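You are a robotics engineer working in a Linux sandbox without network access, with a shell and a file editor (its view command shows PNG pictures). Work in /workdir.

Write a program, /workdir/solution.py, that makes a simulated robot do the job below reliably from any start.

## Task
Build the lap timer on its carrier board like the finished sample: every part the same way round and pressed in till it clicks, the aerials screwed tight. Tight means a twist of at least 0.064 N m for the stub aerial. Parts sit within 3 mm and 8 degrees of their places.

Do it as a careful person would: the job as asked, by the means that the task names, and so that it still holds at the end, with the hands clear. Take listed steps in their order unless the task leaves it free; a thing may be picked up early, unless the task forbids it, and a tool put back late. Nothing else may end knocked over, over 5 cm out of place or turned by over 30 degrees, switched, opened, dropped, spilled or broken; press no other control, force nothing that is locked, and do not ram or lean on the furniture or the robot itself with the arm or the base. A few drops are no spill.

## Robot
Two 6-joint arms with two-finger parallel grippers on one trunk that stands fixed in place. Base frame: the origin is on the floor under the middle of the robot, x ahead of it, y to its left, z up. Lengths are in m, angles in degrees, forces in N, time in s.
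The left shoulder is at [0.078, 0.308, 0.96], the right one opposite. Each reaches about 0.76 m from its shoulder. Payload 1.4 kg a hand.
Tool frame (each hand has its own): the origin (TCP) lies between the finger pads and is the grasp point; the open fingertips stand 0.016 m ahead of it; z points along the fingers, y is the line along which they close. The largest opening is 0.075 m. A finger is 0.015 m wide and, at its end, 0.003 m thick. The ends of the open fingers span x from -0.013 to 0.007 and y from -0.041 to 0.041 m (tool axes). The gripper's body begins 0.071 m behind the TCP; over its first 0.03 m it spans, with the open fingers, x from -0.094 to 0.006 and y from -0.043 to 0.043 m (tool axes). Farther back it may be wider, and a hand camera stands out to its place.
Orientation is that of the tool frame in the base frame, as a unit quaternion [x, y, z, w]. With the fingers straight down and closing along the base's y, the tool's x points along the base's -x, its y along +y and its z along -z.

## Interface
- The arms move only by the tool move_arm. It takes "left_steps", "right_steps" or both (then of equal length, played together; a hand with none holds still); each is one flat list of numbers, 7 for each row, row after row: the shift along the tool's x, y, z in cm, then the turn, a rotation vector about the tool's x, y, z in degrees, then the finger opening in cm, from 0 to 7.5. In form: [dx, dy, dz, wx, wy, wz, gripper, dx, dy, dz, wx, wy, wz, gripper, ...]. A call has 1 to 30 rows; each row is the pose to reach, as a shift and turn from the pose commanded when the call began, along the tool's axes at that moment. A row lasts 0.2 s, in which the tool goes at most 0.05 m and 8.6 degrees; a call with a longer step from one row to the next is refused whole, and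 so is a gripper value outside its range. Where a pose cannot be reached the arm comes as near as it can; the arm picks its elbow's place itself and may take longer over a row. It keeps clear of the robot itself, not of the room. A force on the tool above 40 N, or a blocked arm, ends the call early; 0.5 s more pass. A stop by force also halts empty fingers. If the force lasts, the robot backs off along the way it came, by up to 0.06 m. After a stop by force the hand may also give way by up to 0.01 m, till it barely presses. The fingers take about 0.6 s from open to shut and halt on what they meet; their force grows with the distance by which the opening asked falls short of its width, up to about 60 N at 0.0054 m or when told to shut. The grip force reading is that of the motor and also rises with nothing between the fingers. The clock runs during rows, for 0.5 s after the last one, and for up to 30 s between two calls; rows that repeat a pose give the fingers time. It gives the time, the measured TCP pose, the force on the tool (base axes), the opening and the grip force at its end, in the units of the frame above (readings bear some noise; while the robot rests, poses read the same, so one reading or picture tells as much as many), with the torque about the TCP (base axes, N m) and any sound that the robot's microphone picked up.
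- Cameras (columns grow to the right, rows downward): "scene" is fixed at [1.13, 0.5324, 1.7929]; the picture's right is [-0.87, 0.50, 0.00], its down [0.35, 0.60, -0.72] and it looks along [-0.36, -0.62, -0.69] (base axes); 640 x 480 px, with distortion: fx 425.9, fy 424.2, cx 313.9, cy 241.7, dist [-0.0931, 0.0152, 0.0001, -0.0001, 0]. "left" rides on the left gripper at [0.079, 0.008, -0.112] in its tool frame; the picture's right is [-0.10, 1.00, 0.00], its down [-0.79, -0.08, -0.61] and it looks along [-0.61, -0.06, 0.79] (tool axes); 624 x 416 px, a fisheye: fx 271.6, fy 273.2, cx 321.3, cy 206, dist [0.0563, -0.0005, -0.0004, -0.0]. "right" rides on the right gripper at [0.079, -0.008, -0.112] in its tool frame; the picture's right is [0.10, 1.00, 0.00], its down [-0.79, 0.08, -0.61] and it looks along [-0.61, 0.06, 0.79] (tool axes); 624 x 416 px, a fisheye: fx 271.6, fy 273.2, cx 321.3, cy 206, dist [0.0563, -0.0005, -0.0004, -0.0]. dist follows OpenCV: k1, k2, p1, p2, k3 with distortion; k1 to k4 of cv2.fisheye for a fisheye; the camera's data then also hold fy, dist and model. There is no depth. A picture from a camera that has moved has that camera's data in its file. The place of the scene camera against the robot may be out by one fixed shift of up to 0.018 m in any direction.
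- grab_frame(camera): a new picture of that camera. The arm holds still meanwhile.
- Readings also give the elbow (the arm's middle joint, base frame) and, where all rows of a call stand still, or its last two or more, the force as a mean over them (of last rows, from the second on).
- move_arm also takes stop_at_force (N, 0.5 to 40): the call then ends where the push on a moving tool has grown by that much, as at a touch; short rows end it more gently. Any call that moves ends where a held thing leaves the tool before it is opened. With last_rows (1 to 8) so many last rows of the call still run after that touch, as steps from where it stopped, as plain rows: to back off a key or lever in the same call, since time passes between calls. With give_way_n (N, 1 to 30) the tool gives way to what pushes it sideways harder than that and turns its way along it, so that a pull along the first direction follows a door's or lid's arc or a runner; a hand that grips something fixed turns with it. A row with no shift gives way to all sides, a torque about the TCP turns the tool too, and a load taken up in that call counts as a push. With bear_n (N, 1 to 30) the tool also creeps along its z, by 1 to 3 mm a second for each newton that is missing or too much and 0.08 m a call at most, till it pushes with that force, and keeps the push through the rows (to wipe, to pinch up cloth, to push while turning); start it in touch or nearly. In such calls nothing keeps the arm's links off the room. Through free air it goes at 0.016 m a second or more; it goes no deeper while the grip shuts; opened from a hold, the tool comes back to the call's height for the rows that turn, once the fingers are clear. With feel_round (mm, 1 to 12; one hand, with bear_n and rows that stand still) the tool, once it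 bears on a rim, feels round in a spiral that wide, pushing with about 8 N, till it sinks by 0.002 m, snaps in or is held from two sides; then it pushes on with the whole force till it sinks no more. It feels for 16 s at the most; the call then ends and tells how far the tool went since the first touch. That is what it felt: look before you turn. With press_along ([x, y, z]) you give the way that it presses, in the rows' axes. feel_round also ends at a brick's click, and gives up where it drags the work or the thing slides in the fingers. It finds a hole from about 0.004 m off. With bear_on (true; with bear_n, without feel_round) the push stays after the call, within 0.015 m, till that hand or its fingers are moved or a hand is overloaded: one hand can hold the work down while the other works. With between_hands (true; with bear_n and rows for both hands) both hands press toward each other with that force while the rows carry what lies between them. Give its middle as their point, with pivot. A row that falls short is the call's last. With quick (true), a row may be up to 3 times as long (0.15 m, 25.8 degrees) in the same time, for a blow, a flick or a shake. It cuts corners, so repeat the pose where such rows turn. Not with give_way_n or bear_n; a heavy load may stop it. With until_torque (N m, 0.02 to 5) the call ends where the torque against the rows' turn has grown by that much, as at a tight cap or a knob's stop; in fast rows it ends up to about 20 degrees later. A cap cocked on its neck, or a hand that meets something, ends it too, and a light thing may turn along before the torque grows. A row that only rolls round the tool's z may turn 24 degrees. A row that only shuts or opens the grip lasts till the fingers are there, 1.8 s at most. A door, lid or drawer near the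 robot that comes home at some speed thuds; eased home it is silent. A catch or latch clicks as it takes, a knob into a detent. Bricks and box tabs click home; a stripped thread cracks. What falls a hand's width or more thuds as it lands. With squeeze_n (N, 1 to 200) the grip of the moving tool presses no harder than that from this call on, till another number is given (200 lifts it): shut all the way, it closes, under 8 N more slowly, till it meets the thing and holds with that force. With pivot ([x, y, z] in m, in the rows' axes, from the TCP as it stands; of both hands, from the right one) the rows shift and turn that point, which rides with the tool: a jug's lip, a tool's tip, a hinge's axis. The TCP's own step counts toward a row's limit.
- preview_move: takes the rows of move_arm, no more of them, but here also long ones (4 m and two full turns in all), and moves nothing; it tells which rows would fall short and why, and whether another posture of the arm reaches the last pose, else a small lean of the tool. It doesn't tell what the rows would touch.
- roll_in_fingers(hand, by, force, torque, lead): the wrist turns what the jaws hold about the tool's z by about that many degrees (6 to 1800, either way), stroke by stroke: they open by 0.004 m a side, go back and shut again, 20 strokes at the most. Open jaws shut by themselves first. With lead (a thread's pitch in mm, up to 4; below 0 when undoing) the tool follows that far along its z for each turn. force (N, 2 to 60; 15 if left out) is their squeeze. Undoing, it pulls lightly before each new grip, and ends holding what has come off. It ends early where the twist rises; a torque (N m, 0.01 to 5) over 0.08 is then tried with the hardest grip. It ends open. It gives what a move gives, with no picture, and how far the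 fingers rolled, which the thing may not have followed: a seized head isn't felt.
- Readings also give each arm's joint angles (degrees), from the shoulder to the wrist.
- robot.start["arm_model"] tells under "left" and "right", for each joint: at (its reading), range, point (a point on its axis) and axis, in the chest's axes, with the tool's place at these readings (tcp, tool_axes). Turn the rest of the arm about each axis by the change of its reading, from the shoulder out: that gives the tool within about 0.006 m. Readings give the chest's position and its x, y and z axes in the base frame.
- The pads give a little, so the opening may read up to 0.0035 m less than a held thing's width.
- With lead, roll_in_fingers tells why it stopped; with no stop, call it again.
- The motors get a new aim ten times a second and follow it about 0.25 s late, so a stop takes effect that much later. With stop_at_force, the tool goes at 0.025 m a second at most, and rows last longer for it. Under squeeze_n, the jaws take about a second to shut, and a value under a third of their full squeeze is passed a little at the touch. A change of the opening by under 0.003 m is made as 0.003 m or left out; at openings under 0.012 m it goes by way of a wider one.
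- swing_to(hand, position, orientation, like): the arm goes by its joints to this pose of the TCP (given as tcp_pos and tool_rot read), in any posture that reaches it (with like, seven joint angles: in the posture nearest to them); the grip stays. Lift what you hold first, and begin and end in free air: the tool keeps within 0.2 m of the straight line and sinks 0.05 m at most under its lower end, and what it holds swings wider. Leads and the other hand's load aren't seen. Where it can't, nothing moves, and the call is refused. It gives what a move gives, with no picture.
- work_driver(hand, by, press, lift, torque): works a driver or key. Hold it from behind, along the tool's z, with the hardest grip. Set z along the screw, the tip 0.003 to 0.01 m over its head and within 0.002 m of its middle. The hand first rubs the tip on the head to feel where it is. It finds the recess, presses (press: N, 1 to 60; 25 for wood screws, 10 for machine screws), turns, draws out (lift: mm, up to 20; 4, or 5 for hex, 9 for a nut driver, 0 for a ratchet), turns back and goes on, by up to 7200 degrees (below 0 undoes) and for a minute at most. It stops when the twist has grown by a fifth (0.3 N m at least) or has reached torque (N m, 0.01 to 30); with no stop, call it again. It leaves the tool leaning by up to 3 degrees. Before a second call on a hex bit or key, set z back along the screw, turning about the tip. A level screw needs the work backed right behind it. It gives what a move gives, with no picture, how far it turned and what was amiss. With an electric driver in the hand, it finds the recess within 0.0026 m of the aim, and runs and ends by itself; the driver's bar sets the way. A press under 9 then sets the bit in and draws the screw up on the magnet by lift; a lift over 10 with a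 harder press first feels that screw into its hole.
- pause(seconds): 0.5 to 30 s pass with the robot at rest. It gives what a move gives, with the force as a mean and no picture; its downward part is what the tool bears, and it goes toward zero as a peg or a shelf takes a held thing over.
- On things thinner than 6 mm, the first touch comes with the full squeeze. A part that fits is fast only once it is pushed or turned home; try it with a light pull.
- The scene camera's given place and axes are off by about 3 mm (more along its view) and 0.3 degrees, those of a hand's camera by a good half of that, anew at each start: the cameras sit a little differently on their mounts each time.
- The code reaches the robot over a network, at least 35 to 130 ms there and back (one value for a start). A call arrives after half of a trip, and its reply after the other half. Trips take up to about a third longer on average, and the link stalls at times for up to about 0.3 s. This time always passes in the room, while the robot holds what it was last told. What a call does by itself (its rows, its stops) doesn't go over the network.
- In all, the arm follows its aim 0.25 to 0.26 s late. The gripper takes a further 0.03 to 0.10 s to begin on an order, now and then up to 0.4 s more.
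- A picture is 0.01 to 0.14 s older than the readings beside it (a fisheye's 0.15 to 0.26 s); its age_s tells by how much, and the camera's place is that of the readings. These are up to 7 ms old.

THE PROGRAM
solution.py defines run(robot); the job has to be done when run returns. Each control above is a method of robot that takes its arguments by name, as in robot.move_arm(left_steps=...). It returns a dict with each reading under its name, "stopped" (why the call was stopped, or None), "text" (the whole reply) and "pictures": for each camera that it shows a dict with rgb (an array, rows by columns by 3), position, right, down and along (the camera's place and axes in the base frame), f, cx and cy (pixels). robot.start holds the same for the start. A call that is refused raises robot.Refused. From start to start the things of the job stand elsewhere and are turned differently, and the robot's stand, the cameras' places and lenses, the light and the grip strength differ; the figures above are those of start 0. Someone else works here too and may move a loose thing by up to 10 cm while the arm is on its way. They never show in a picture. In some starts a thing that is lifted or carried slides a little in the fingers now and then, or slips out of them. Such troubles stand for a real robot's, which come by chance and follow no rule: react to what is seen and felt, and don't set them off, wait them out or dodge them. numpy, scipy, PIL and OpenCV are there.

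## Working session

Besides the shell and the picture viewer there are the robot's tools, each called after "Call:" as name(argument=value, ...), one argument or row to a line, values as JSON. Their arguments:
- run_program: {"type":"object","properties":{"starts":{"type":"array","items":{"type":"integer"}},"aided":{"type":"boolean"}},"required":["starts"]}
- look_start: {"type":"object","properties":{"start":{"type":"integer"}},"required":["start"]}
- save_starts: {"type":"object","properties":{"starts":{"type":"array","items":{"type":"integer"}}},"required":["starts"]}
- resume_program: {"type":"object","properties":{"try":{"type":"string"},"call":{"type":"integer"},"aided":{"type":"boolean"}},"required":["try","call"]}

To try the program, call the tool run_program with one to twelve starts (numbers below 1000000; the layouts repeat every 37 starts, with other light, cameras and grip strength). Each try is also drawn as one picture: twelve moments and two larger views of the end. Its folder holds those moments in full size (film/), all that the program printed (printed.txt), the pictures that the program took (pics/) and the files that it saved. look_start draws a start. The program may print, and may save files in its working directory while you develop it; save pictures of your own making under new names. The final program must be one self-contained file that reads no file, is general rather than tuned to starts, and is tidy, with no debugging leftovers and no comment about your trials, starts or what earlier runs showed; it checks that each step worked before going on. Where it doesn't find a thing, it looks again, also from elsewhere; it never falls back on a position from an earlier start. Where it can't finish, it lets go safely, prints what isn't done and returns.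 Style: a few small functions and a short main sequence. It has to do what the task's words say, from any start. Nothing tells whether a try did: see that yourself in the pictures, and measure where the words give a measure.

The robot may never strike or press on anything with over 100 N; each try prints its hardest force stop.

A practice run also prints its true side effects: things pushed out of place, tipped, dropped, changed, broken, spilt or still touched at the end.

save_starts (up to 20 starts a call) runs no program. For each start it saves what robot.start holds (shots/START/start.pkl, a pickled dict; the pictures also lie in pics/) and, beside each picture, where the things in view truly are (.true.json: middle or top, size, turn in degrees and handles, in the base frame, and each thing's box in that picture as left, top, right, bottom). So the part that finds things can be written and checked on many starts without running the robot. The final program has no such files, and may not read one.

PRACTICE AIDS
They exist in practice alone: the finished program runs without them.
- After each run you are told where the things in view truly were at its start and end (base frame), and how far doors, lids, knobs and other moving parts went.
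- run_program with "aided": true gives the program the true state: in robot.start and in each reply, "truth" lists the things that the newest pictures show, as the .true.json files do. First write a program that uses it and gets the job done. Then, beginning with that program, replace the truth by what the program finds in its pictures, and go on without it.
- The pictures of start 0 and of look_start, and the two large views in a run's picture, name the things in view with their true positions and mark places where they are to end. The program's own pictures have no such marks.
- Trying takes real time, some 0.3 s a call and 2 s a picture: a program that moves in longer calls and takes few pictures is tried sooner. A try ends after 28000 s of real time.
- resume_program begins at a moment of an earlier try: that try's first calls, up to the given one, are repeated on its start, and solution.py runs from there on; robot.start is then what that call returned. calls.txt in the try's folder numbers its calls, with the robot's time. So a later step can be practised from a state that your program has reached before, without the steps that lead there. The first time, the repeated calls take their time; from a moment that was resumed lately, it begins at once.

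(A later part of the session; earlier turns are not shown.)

```bash
cd /workdir; wc -l src/*.py; cat src/h_job.py
```

```text
   133 src/a_geometry.py
   159 src/b_models.py
   291 src/c_vision.py
   302 src/d_detect.py
   346 src/e_arm.py
   210 src/f_plan.py
   140 src/g_bench.py
   470 src/h_job.py
  2051 total
# ---------------------------------------------------------------- taking parts and fitting them

SQUEEZE = 60
TOUCH, BEAR, DRAG = 2.5, 6, 4.2  # N: to rest a part on its socket, to keep it down, to slide it
SHORT = 2.5  # how far short of its socket a part is set down before it is slid there
DITHER = (0, 1, -1, 0)  # try by try: what the camera judges least well is varied
THREAD, TIGHT = 1460, .09  # the turn that runs an aerial down to its stop, and the twist in N m that proves it tight


class Hold:
    """A part on its way in a hand."""

    def __init__(self, bench, arm, part, grasp):
        self.bench, self.arm, self.part, self.grasp = bench, arm, part, grasp
        self.kind, self.planned, self.home = part.kind, grasp.pose, part.pose
        self.drift = np.eye(4)  # from the pictures' frame to that of the arm's readings

    def reach(self):
        """Brings the open fingers round the part, by a last look from just over it."""
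        arm, part, grasp = self.arm, self.part, self.grasp
        self.bench.rig.use(arm)
        arm.opening = grasp.width + PLAY
        arm.hover(at(z=26) @ part.pose @ grasp.pose)
        view = self.bench.look(arm)
        if self.bench.refine(view, part, 10) < .4:
            if not self.bench.failures_at(part):
                raise Trouble('the %s does not lie as it did' % self.kind.name)
            part.pose = self.home  # it was found here twice, and just shows badly from this side
        self.planned = grasp.pose = turn('z', -gap(self.home, part.pose)[5] * self.kind.round) @ grasp.pose
        hand = arm.pose @ inv(view.tool) @ part.pose @ grasp.pose
        miss = arm.lower(hand, 26)
        if 2 < np.abs(miss).max() < 5:
            miss = arm.lower(hand, 26)
        if np.abs(miss).max() > 5:
            raise Trouble('the hand did not get down to the %s' % self.kind.name)
        grasp.pose = grasp.pose @ at(*-(miss @ hand[:3, :3]) * [1, 0, 1])

    def take(self):
        self.reach()
        self.arm.grip(0, squeeze_n=SQUEEZE)
        self.check_grip()
        if not self.comes_free():
            raise Trouble('the %s does not come up' % self.kind.name)
        self.bench.loose.remove(self.part)
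        self.arm.load, self.bench.rig.heard = put(inv(self.grasp.pose), corners(self.kind.solids)), ''
        self.arm.lift(22)
        self.sight(depth_trust=.5, spin_trust=self.kind is BUZZER)

    def drag(self, way):
        """Drags the part along a level way with the shut fingertips on its top."""
        self.reach()
        hand, tip = self.arm.pose, put(self.arm.pose, [0, 0, FINGER[0, 0]])
        force = DRAG * (way / norm(way) / 3 - UP)
        commands = [self.arm.pushing(at(*shift) @ hand, tip + shift, force) for shift in np.linspace(0 * way, way, 5)]
        self.arm.sweep([*commands, self.arm.solve(at(*way) @ hand)], [3] + [5] * 4 + [3])
        self.part.pose = at(*way) @ self.part.pose

    def check_grip(self):
        if not -3.6 < self.arm.width - self.grasp.width < 1.5:
            raise Trouble('the hand does not hold the %s squarely' % self.kind.name)

    def comes_free(self):
        """Eases off and pulls lightly. Tells whether the hand rose."""
        self.arm.play(self.arm.joints, 10, rest=0)
        start = self.arm.pose
        self.arm.go(at(z=13) @ start, stride=6, rest=0)
        return self.arm.pose[2, 3] - start[2, 3] > 4

    def find(self, view):
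        """Fits the part in the fingers to a picture; more freely if it seems to have slid."""
        expected, pads = view.tool @ inv(self.grasp.pose), self.grasp.pose @ at(z=12)
        self.part.pose = expected
        match, seen = self.bench.locate(view, self.part, expected, spread(2, .7, 2, 1, 3, 1, pose=pads), 6)
        hard_to_see = self.kind is KNOB or self.kind is START_CAP and view.information is not None  # mirror; green on green
        for tilt in (0, 12, -12) if match < .56 and not hard_to_see else ():
            self.part.pose = guess = expected @ pads @ turn('y', tilt) @ inv(pads)
            other = self.bench.locate(view, self.part, guess, spread(5, .7, 5, 1, 8, 1, pose=pads), 18)
            match, seen = other if other[0] > max(match + .18, .6) else (match, seen)
        return match, seen

    def sight(self, resting=None, depth_trust=.15, spin_trust=0):
        """Measures the part in the fingers. Gives how the arm's readings stand against the picture.

        A picture tells little of the part's distance; the height of the pose in which it is resting tells more.
        """
        arm, part = self.arm, self.part
        self.check_grip()
        part.pose = arm.pose @ inv(self.grasp.pose)
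        view = self.bench.look(arm, [part])
        expected, (match, seen) = view.tool @ inv(self.grasp.pose), self.find(view)
        if match < .25:
            raise Trouble('the %s has shifted in the fingers' % self.kind.name)
        spin = gap(expected, seen)[5] * (self.kind is BUZZER)
        axes = facing(view.camera, put(expected, [0, 0, self.kind.size[2] / 2]))
        change = gap(axes, seen @ turn('z', -spin) @ inv(expected) @ axes)
        change *= np.where(abs(change) > 5, 1, [1, 1, depth_trust, .5, .5, .5])
        change[2:] *= np.clip((match - .3) / .3, 0, 1)
        if resting is not None and view.information is not None and abs(resting - seen)[2, 3] < 4.6:
            height = np.clip(resting[2, 3], seen[2, 3] - 1.3, seen[2, 3] + 1.8)
            too_low = height - (axes @ step(change) @ inv(axes) @ expected)[2, 3]
            change[2] += too_low * (abs(too_low) < 4) * axes[2, 2] / (axes[2, 2] ** 2 + .06)
        part.pose = axes @ step(change) @ inv(axes) @ expected
        turned = turn('z', spin * spin_trust) @ (end_for_end(view, part) if match > .35 else np.eye(4))
        part.pose = part.pose @ turned
        self.grasp.pose, self.planned = inv(part.pose) @ view.tool, inv(turned) @ self.planned
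        return arm.pose @ inv(view.tool)

    def rough_grasp(self):
        """The grasp to plan with: the planned one unless the part lies quite otherwise in the fingers."""
        return self.planned if norm(gap(self.planned, self.grasp.pose) / [4, 4, 4, 8, 8, 8]) < 1 else self.grasp.pose

    def hand(self, pose):
        return self.drift @ pose @ self.grasp.pose

    def let_go(self):
        self.arm.grip(self.arm.opening or min(self.arm.width + PLAY, 75))
        self.arm.load = np.zeros((0, 3))
        self.arm.lift(20, 10)
        self.arm.rise()

    def set_down(self, planner):
        """Lays the part on the best free spot, or else back where it was."""
        pose = planner.best_stage(self.arm, self.rough_grasp(), self.grasp.width)
        if pose is None:
            self.grasp.pose, pose = self.planned, planner.best_stage(self.arm, self.planned, self.grasp.width)
        self.drift, self.part.pose = np.eye(4), self.home if pose is None else pose
        self.arm.hover(at(z=9) @ self.hand(self.part.pose))
        self.arm.lower(at(z=-5) @ self.hand(self.part.pose), 16, True)
        self.let_go()
        self.bench.loose.append(self.part)

    def abandon(self, planner):
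        """Frees the hand after a mishap, and notes where to look for the part."""
        arm, part = self.arm, self.part
        if part not in self.bench.loose:
            for _ in range(3):
                with suppress(Trouble):
                    if arm.width > 3 and self.comes_free():
                        return self.set_down(planner)
            tips = put(arm.pose, [0, 0, 12])
            part.pose = at(*tips[:2], max(height_at(self.bench.ground, tips), BENCH)) @ rests(self.kind)[0]
            self.bench.loose.append(part)
        self.let_go()


class Fitting:
    """A held part's way into its seat. The soft arm is steered by the forces that it is to put on the part's foot."""

    def __init__(self, hold, seat, terrain):
        self.hold, self.arm, self.kind, self.seat, self.terrain = hold, hold.arm, hold.kind, seat, terrain
        self.hollow, self.twist = min(self.kind.lean) < 0, 0
        points = corners(moved(seat, self.kind.solids))
        foot = points[points[:, 2] < points[:, 2].min() + .2]
        self.centre = (foot.min(0) + foot.max(0)) / 2
        self.foot = (foot - self.centre) * (.3 if self.hollow else 1)
        self.across = facing(seat @ hold.grasp.pose @ self.arm.mount(self.arm.errors), self.centre)[:3, 0]
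        self.away = np.cross(UP, self.across)

    def pose(self, shift=0, lean=np.zeros(3), twist=0.0):
        """The part at the socket's mouth, leant along a level vector so that its lowest edge is at the rim."""
        attitude = step(np.r_[0, 0, 0, np.cross(UP, lean)]) @ turn('z', twist + self.twist)
        place = self.centre + shift + UP * (self.kind.rim - put(attitude, self.foot)[:, 2].min())
        return self.hold.bench.carrier @ at(*place) @ attitude @ at(*-self.centre) @ self.seat

    def pushing(self, pose, force):
        return self.arm.pushing(self.hold.hand(pose), put(self.hold.drift @ pose @ inv(self.seat), self.centre), force)

    def offset(self, pose):
        """How far a pose of the part is beside its seat, over it and tilted."""
        change = gap(self.hold.bench.carrier @ at(*self.centre), pose @ inv(self.seat) @ at(*self.centre))
        return np.array([norm(change[:2]), change[2], norm(change[3:5])])

    def sits(self, pose):
        """Tells whether the part is in its socket or on its stud, if only just."""
        beside, over, tilt = self.offset(pose)
        return beside < 3.3 and -2.5 < over < self.kind.rim * .7 and tilt < 6

    def clicked(self):
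        return 'snap' in self.arm.rig.heard or 'click' in self.arm.rig.heard

    def hindrance(self, poses):
        """What speaks against the hand's poses with the part in these."""
        hands = np.array(poses) @ self.hold.grasp.pose
        return self.terrain.cost(hands, self.hold.grasp.width).clip(0, 80) + (6 - self.arm.slack(hands)).clip(0) ** 2

    def ways_in(self):
        """The pairs of level ways along which the part can be slid into its socket, each with a lean; the best first."""
        signs = [np.c_[[a, b]] for a in (1, -1) for b in (1, -1)]
        pairs = [sign * self.away for sign in signs[::3]] if self.hollow else [sign * np.eye(3)[:2] for sign in signs]
        pairs, choices = [ways * np.c_[np.not_equal(self.kind.lean, 0)] for ways in pairs], []
        for ways in pairs:
            leans = np.outer([1, .65, .35], self.kind.lean @ ways)
            costs = self.hindrance([self.pose(-SHORT * ways.sum(0), lean) for lean in leans]) + [0, 6, 14]
            choices.append((costs.min(), ways, leans[costs.argmin()]))
        choices.sort(key=lambda choice: choice[0])
        return [choice[1:] for choice in choices if choice[0] < choices[0][0] + 8]

    def gauge(self, ways, lean):
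        """Takes the part's measure over the socket and, resting on the rim, beside it."""
        hold, aside = self.hold, self.across * np.copysign(SHORT, self.across @ ways.sum(0))
        self.arm.hover(at(z=5) @ hold.hand(self.pose(aside, lean)))
        hold.drift = hold.sight()
        if self.hindrance([self.pose(-UP * self.kind.rim / 2)])[0] >= 80:
            raise Trouble('the %s cannot go in as it is held' % self.kind.name)
        if self.kind is not CELL:
            beside = self.pose(aside, lean)
            self.arm.lower(hold.hand(beside), 8, True)
            self.arm.play(self.pushing(beside, -TOUCH * UP), 4)
            hold.sight(beside)
            self.arm.play(self.arm.joints, 10, rest=0)
            self.arm.go(at(z=6) @ self.arm.pose, stride=6, rest=0)

    def hook(self, ways, lean, aim):
        """Sets the dipped edge into the socket, slides it to one wall and along that to the next, and rights the part."""
        short, along_wall = ways * (1 if self.hollow else SHORT), ways[1] + ways[0] / 3
        moves = [(self.pose(aim - short.sum(0), lean), 0), (self.pose(aim - short[1], lean), ways[0]),
                 (self.pose(aim, lean), along_wall / norm(along_wall))]
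        wiggle = 4 if self.kind is BUZZER else 1.5
        moves += [(self.pose(aim, lean * share, twist * wiggle), ways.sum(0) * share / 4)
                  for share, twist in ((.7, 0), (.35, 0), (0, 1), (0, -1), (0, 0))]
        self.arm.lower(self.hold.hand(moves[0][0]), 8, True)
        self.arm.sweep([self.pushing(pose, DRAG * way - BEAR * UP) for pose, way in moves], (6, 6, 6, 3, 2, 2, 3, 2))

    def enter(self, attempt):
        """Brings the part into the mouth of its socket, each time in another way."""
        choices, self.twist = self.ways_in(), 4 * DITHER[attempt] * (self.kind is BUZZER)
        ways, lean = choices[attempt % len(choices)]
        self.gauge(ways, lean)
        self.hook(ways, lean, self.away * (.8 * self.hollow + 1.8 * DITHER[attempt] * np.sign(ways.sum(0) @ self.away)))

    def press(self, force, rocking):
        """Presses ever harder, rocking the part by so many degrees, and eases off. Tells whether it has clicked."""
        home, count = -UP * self.kind.rim, 20 if rocking else 9
        leans = turn('z', np.arange(count) * 36)[:, :3, 0] * rocking
        forces = np.linspace(BEAR + 2 * rocking, force, count)
        commands = [self.pushing(self.pose(home, lean), -push * UP) for lean, push in zip(leans, forces)]
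        self.arm.sweep([*commands, self.pushing(self.pose(home), 0 * UP)], [2] + [1] * (count - 1) + [6])
        return self.clicked()

    def plug(self):
        """Presses the part in. Tells whether it clicked; if not, it sits in its socket."""
        hold = self.hold
        for attempt in range(len(DITHER)):
            self.enter(attempt)
            beside, over, _ = self.offset(inv(hold.drift) @ self.arm.pose @ inv(hold.grasp.pose))
            may_rock = self.kind is not KNOB or over < 4  # on top of its shaft it would turn in the fingers
            if beside < 5 and over < self.kind.rim + 1.5 and (self.press(21, 0) or may_rock and self.press(28, 3)):
                return True
            hold.sight(depth_trust=.6)
            if self.sits(hold.part.pose) or not hold.comes_free():
                return self.clicked()
        raise Trouble('the %s did not go into its socket' % self.kind.name)

    def start_thread(self):
        """Sets the aerial on its stud and gives it a first turn."""
        hold = self.hold
        for attempt in range(len(DITHER)):
            self.enter(attempt)
            hold.drift = hold.sight()
            if self.sits(hold.part.pose):
                costs = self.hindrance([self.pose(-UP * 3, twist=-angle) for angle in range(30, 140, 5)])
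                self.stroke(25 + 5 * np.argmax(np.r_[costs, np.inf] > 14), 4, squeeze_n=22)
                return False
            hold.comes_free()
        raise Trouble('the aerial did not go onto its stud')

    def stroke(self, angle, force, **options):
        """Turns the aerial clockwise while bearing on it, and eases off. Leads the carrier back if it has crept."""
        arm, start, shares = self.arm, self.arm.pose, np.linspace(0, 1, 13)
        stud = put(self.hold.drift @ self.hold.bench.carrier, self.centre)
        homeward = np.clip((self.centre - stud) * [.3, .3, 0], -2, 2)
        hands = at(*np.outer(homeward, shares)) @ at(*stud) @ turn('z', -angle * shares) @ at(*-stud) @ start
        arm.follow(np.array([arm.pushing(hand, stud, -force * UP) for hand in hands]), rest=0, **options)
        if not arm.stopped:
            arm.play(arm.solve(hands[-1]), 30, rest=0)
        self.hold.part.turned -= gap(np.eye(4), arm.pose @ inv(start))[5]


class Fastening(Fitting):
    """The work on a part that sits on its seat and is not yet fast."""

    def sight_carrier(self):
        view = self.hold.bench.look(self.arm)
        if view.information is not None:
            self.hold.drift = self.arm.pose @ inv(view.tool)
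        return view.information is not None

    def hand(self, twist=0):
        return self.hold.hand(self.pose(-UP * self.kind.rim / 2, twist=twist))

    def approach(self, opening):
        arm = self.arm
        arm.rig.use(arm)
        arm.opening, arm.rig.heard = opening, ''
        arm.hover(at(z=26) @ self.hand())
        if not self.sight_carrier():
            raise Trouble('the carrier does not show from over the %s' % self.kind.name)
        arm.lower(self.hand(), 26, True)

    def push_home(self):
        """Presses on the part's top with the shut fingertips. Tells whether it clicked."""
        hand = fingertips(frame((self.seat @ self.hold.grasp.pose)[:3, :3], (0, 0, 0)))
        self.hold.grasp.pose = inv(self.seat) @ at(*self.centre[:2], corners(self.hold.part.solids)[:, 2].max()) @ hand
        self.approach(0)
        return self.press(30, 0)

    def screw(self, angle):
        """Screws the aerial on, stroke by stroke. Tells whether it stood the twist that makes it tight."""
        arm, part, opening = self.arm, self.hold.part, self.hold.grasp.width + PLAY + 3
        self.approach(opening)
        for _ in range(int(max(THREAD - part.turned, 0) + 720) // angle):
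            before, down = part.turned, part.turned > THREAD
            arm.grip(0, squeeze_n=40 if down else 22, rest=0)
            self.hold.check_grip()
            self.sight_carrier()
            self.stroke(angle, 1 if down else 4, **dict(swing=4, until_torque=TIGHT) if down else {})
            if arm.stopped and not (down and 'torque' in arm.stopped):
                return False
            if arm.stopped and part.turned - before < 25:  # later in a stroke the joints' friction may stop it
                return True
            arm.grip(opening, rest=0)
            arm.follow(arm.solve(np.array([self.hand(twist) for twist in np.linspace(-angle, 0, 13)])), rest=0)
        return False

    def review(self):
        """Looks whether the part still sits on its seat. If not, it counts as loose again."""
        bench, part = self.hold.bench, self.hold.part
        view = bench.look_at(self.arm, put(bench.carrier, part.middle), 170, 3)
        seen = Part(self.kind, self.pose(-UP * self.kind.rim / 2))
        bench.fitted.remove(part)
        match, seen.pose = bench.locate(view, seen, seen.pose, spread(1.5, 1.5, 3, 5, 5, 5), 8)
        if part.turned > 300 or match > .4 and self.sits(seen.pose):
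            bench.fitted.append(part)
        else:
            bench.loose.append(seen)
        bench.update()


# ---------------------------------------------------------------- the job

# Parts at the back come first, while the hand still has room there.
ORDER = [(FUSE, 0), (BUZZER, 0), *[(kind, row) for kind in (AERIAL, RECEIVER) for row in (1, 2, 0, 3)],
         *[(kind, 0) for kind in (POWER, DISPLAY, PROCESSOR, LOGGER, CELL)], (CELL, 1), (START_CAP, 0), (STOP_CAP, 0), (KNOB, 0)]
PATIENCE = 6500  # seconds after which nothing new is begun


def choose(bench, kind, seat):
    """The loose part of this kind that is easiest to bring to the seat, and the arm to look at it with."""
    plans = [(part, *Planner(bench, kind, seat, [part]).first_step(part)) for part in bench.loose_of(kind)]
    part, arm, grasp, _ = min(plans, key=lambda plan: min(plan[2].cost, 200) - 8 * min(plan[0].quality, .6))
    return part, arm if grasp.cost < np.inf else bench.rig.arm_near(part.middle)


def in_the_way(bench, part, seat, cost):
    """A loose part that has to be cleared away before this one can go to the seat, if any."""
    for other in bench.loose:
        from_part, from_seat = (norm((other.middle - point)[:2]) for point in (part.middle, origin(seat)))
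        if other is not part and (from_seat < 25 or cost > BLOCKED and min(from_part, from_seat) < 80):
            if from_seat < 25 or Planner(bench, part.kind, seat, [part, other]).first_step(part)[1].cost < cost - 15:
                return other


def drag_clear(bench, planner, part, cost):
    """Drags a part aside if that makes it much easier to take than it is at this cost. Tells whether it did."""
    awkward = AWKWARD * (1 + bench.drags.count(part.kind) / 2)
    cost = cost + 10 * max(bench.failures_at(part) - 1, 0) ** 2
    way, onward = planner.best_way(part) if cost > awkward else (None, 0)
    if onward + awkward >= cost:
        return False
    arm, grasp = planner.best_drag(part, way)
    hold = Hold(bench, arm, part, grasp)
    bench.drags.append(part.kind)
    try:
        hold.drag(way)
    finally:
        hold.let_go()
    return True


def carry(bench, planner, part, seat, may_drag):
    """Takes a part and fits it or lays it down on its way. Tells whether it is fast on its seat now."""
    arm, grasp, fits = planner.first_step(part)
    if (may_drag or grasp.cost == np.inf) and drag_clear(bench, planner, part, grasp.cost):
        raise Trouble('the %s lay badly and was dragged aside' % part.kind.name)
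    hold, hand = Hold(bench, arm, part, grasp), part.pose @ grasp.pose
    try:
        hold.take()
        twin = planner.best_seat(arm, hold.rough_grasp(), grasp.width) if fits else None
        if twin is None:
            hold.set_down(planner)
            part.laid = True
            return False
        fitting, hand = Fitting(hold, seat @ twin, planner.at_seat), seat @ twin @ grasp.pose
        fast = fitting.start_thread() if part.kind is AERIAL else fitting.plug()
    except Exception:
        bench.failures.append(hand)
        hold.abandon(planner)
        raise
    bench.fitted.append(Part(part.kind, seat @ twin, fast, part.turned))
    bench.update()
    hold.let_go()
    bench.fitted[-1].quality = fast = fast or part.kind is not AERIAL and fitting.clicked()
    return fast


def fasten(bench, part):
    """Screws on or pushes home a part that sits on its seat. Tells whether it is fast now."""
    planner = Planner(bench, part.kind, bench.carrier @ part.pose, [])
    arm, grasp, angle = planner.best_swing()
    work, hand = Fastening(Hold(bench, arm, part, grasp), part.pose, planner.at_seat), planner.seat @ grasp.pose
    try:
        part.quality = work.screw(max(angle, 15)) if part.kind is AERIAL else work.push_home()
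    finally:
        work.hold.let_go()
        if not part.quality:
            bench.failures.append(hand)
            work.review()
    return part.quality


def advance(bench, kind, seat, angle):
    """Makes one move toward filling a seat. Tells whether a part is fast on it now."""
    for part in bench.fitted:
        if np.allclose(origin(part.pose), origin(seat)):
            return part.quality or fasten(bench, part)
    if not bench.loose_of(kind):
        bench.search(kind, angle)
    part = bench.spot(*choose(bench, kind, bench.carrier @ seat), angle)
    planner = Planner(bench, kind, bench.carrier @ seat, [part])
    arm, grasp, _ = planner.first_step(part)
    other = in_the_way(bench, part, planner.seat, grasp.cost)
    if other:
        part, reserved = bench.spot(other, bench.rig.arm_near(other.middle), angle), grow(height_map(part.solids), 70) > -100
        planner = Planner(bench, part.kind, None, [part], reserved)
    return carry(bench, planner, part, seat, angle % 3 != 2)


def install(bench, kind, seat, angle):
    """Fills a seat, looking from another side after each mishap. Tells whether that worked."""
    for _ in range(14):
        if bench.rig.time > PATIENCE:
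            break
        try:
            if advance(bench, kind, seat, angle):
                return True
        except Missing as trouble:
            print(trouble)
            break
        except Exception as trouble:
            print(trouble)
            angle += 1
    return False


def run(robot):
    bench, todo = Bench(Rig(robot)), list(ORDER)
    try:
        for arm in bench.rig.arms:
            bench.rig.calibrate(arm)
            bench.survey(arm)
        for angle in range(3):
            bench.missed.clear()
            for kind, row in list(todo):
                if (kind is not LOGGER or (PROCESSOR, 0) not in todo) and install(bench, kind, kind.seats[row], angle):
                    todo.remove((kind, row))
        for arm in bench.rig.arms:
            arm.park()
    except Trouble as trouble:
        print(trouble)
    print('Not done: ' + ', '.join(kind.name for kind, _ in todo) if todo else 'The lap timer is built.')
```

```bash
cd /workdir; cat src/g_bench.py
```

```text
# ---------------------------------------------------------------- keeping track of the bench

RIGHT_STATIONS = ((-10, -170), (-90, -90), (-90, -230), (-90, -370), (-70, -510))
LEFT_STATIONS = ((-110, 30), (-90, 160), (-80, 280), (10, 230))
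ALL_STATIONS = [(x, y) for x in (-110, 10) for y in range(-545, 380, 115)]
ANGLES = (((0, 20, -20), -10), ((40, 25), 10), ((-40, -25), 10), ((0, 20, -20), 30))  # yaws and least pitch of a look


class Bench:
    """What the robot knows of the loose parts, the fitted ones and all that stands about."""

    def __init__(self, rig):
        self.rig, self.loose, self.fitted = rig, [], []
        self.mat, self.tray, self.carrier = MAT, TRAY, np.eye(4)  # fitted parts' poses are given on the carrier
        self.failures = []  # hand poses with which a step went wrong
        self.drags = []  # the kinds of part that have been dragged
        self.missed = []  # parts that were not where they seemed to be
        self.furniture = self.ground = height_map([TABLE, LEDGE, *FIXTURES])

    def board(self):
        return CARRIER + [solid for part in self.fitted for solid in part.solids]

    def update(self):
        """Renews the heights of what is fixed and of the room that a travelling hand must keep."""
        self.ground = height_map(self.mat + self.tray + moved(self.carrier, self.board()), self.furniture)
        heights = height_map([solid for part in self.loose for solid in part.solids], self.ground)
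        self.rig.skyline = cv2.dilate(heights.clip(22), np.ones((51, 51))) + 20

    def seats_left(self, kind):
        return len(kind.seats) - sum(part.kind is kind for part in self.fitted)

    def loose_of(self, kind):
        return [part for part in self.loose if part.kind is kind]

    def failures_at(self, part):
        return sum(norm(origin(hand) - part.middle) < 35 for hand in self.failures)

    def lies_level(self, part):
        return support(self.ground, part)[1] < .5 and (part.kind.symmetry > 1 or part.pose[2, 2] > .5)

    def look(self, arm, held=()):
        """A picture, placed by the carrier where that is near. Follows the carrier if it has slid."""
        view = arm.look()
        read, others = view.camera, [(part.kind.solids, inv(self.carrier) @ part.pose) for part in held]
        distance = norm((origin(view.tool) - origin(self.carrier))[:2] / [1.3, 1])
        for reaches in ((16,), (45, 12))[:int(distance < 180) + int(distance < 110)]:
            view.camera = inv(self.carrier) @ read
            view.information = register(view, self.board(), others, reaches)
            if view.information is not None:
                x, y, _, _, _, yaw = gap(np.eye(4), read @ inv(view.camera))
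                slid = gap(self.carrier, at(x, y) @ turn('z', yaw))
                if distance < 110 and norm(slid * [1, 1, 0, 0, 0, 2]) > 8:
                    self.carrier = at(x, y) @ turn('z', yaw)
                view.camera = self.carrier @ view.camera
                return view
        view.camera = read
        return view

    def look_at(self, arm, point, distance, angle=0):
        self.rig.use(arm)
        arm.opening = 75
        arm.travel(arm.viewpoint(point, distance, *ANGLES[angle % len(ANGLES)]))
        return self.look(arm)

    def scan(self, view, centre, radius):
        """Renews the loose parts round a point from a picture. Gives those that it shows."""
        self.update()
        found = Scan(self, view).parts([kind for kind in KINDS if self.seats_left(kind)], centre, radius)
        for known, doubted in ((self.fitted, 2), (self.missed, .5 * (radius > 60))):
            found = [new for new in found if new.quality > doubted
                     or all(part.kind is not new.kind or norm(part.middle - new.middle) > 20 for part in known)]
        found = [part for part in found if view.shows(part.solids)]
        self.loose = found + [old for old in self.loose if all(norm(old.middle - new.middle) > 13 for new in found)
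                              and not (norm((old.middle - centre)[:2]) < radius - 12 and view.shows(old.solids))]
        self.update()
        return found

    def survey(self, arm):
        """Looks over the arm's half of the bench."""
        points = [np.array([x, y, 0.]) for x, y in (LEFT_STATIONS if arm.side > 0 else RIGHT_STATIONS)]
        views = [self.look_at(arm, point, 250) for point in points]
        for view in views:
            if view.information is None:
                view.information = register(view, SAMPLE, doubt=10)
            if view.information is not None:
                self.rig.learn(arm, view, view.information)
        if arm.side > 0:
            self.tray = placed_as_seen(views[1:], TRAY)
        else:
            self.mat = placed_as_seen(views[1:], MAT)
        for view, point in zip(views, points):
            self.scan(view, point, 125)

    def search(self, kind, angle):
        """Looks all over the bench till a part of this kind turns up; first where one is likeliest."""
        lost = [part.middle[:2] for part in self.missed if part.kind is kind] or [np.array([-100, 250])]
        surplus = [part for part in self.loose if len(self.loose_of(part.kind)) > self.seats_left(part.kind)]
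        looks = [(*part.middle[:2], 170, 60) for part in sorted(surplus, key=lambda part: part.quality)]
        looks += [(*point, 240, 125) for point in sorted(ALL_STATIONS, key=lambda point: norm(point - lost[-1]))]
        for x, y, distance, radius in looks:
            point = np.array([x, y, 0.])
            self.scan(self.look_at(self.rig.arm_near(point), point, distance, angle), point, radius)
            if self.loose_of(kind):
                return
        raise Missing('no loose %s was found' % kind.name)

    def spot(self, part, arm, angle):
        """The part as a close look shows it now. If it has gone, a wider look follows."""
        centre, angle = part.middle, 3 - angle if part.kind is BUZZER else angle
        found = [new for new in self.scan(self.look_at(arm, centre, 170, angle), centre, 60) if new.kind is part.kind]
        if found:
            return min(found, key=lambda new: norm(new.middle - centre))
        self.loose = [other for other in self.loose if other is not part]
        self.scan(self.look_at(arm, centre, 250, angle + 1), centre, 125)
        self.missed.append(part)
        raise Trouble('the %s is not where it was' % part.kind.name)

    def locate(self, view, part, guess, prior, reach):
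        """Fits a part to a picture near its last pose. Gives how well it matches, and the pose."""
        near = [(other.kind.solids, other.pose) for other in self.loose
                if other is not part and 13 < norm(other.middle - part.middle) < 70]
        things = [(self.board(), self.carrier), *near]
        scenery = things + [([TABLE, LEDGE, BIN, SCALE, *self.mat, *self.tray], np.eye(4))]
        fits = [(*likeness(view, solids, part.pose, scenery, reach), solids) for solids in (part.kind.solids, *part.kind.guises)]
        _, pose, solids = max(fits, key=lambda fit: fit[0])
        pose, spin = align(view, solids, pose, guess, prior, things)[0], np.eye(4)
        if part.kind is BUZZER:  # only its small plug shows its turn
            spin = max(turn('z', np.arange(-45, 45, 5)), key=lambda spin: likeness(view, solids, pose @ spin, scenery)[0])
            solids, prior = moved(spin, solids), inv(inv(prior) + np.diag([0, 0, 0, 0, 0, 100]))
            pose = align(view, solids, pose, guess, prior, things, (1.3, .9, .9, .9))[0]
        return likeness(view, solids, pose, scenery)[0], pose @ spin

    def refine(self, view, part, reach):
        """Fits a loose part to a picture, as far as the ground leaves it free. Gives how well it matches."""
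        height = .7 + support(self.ground, part)[1] * .4
        tilt, axes = .7 if self.lies_level(part) else 5, inv(part.pose) @ at(*part.middle)
        match, part.pose = self.locate(view, part, part.pose, spread(4, 4, height, tilt, tilt, 10, pose=axes), reach)
        return match
```

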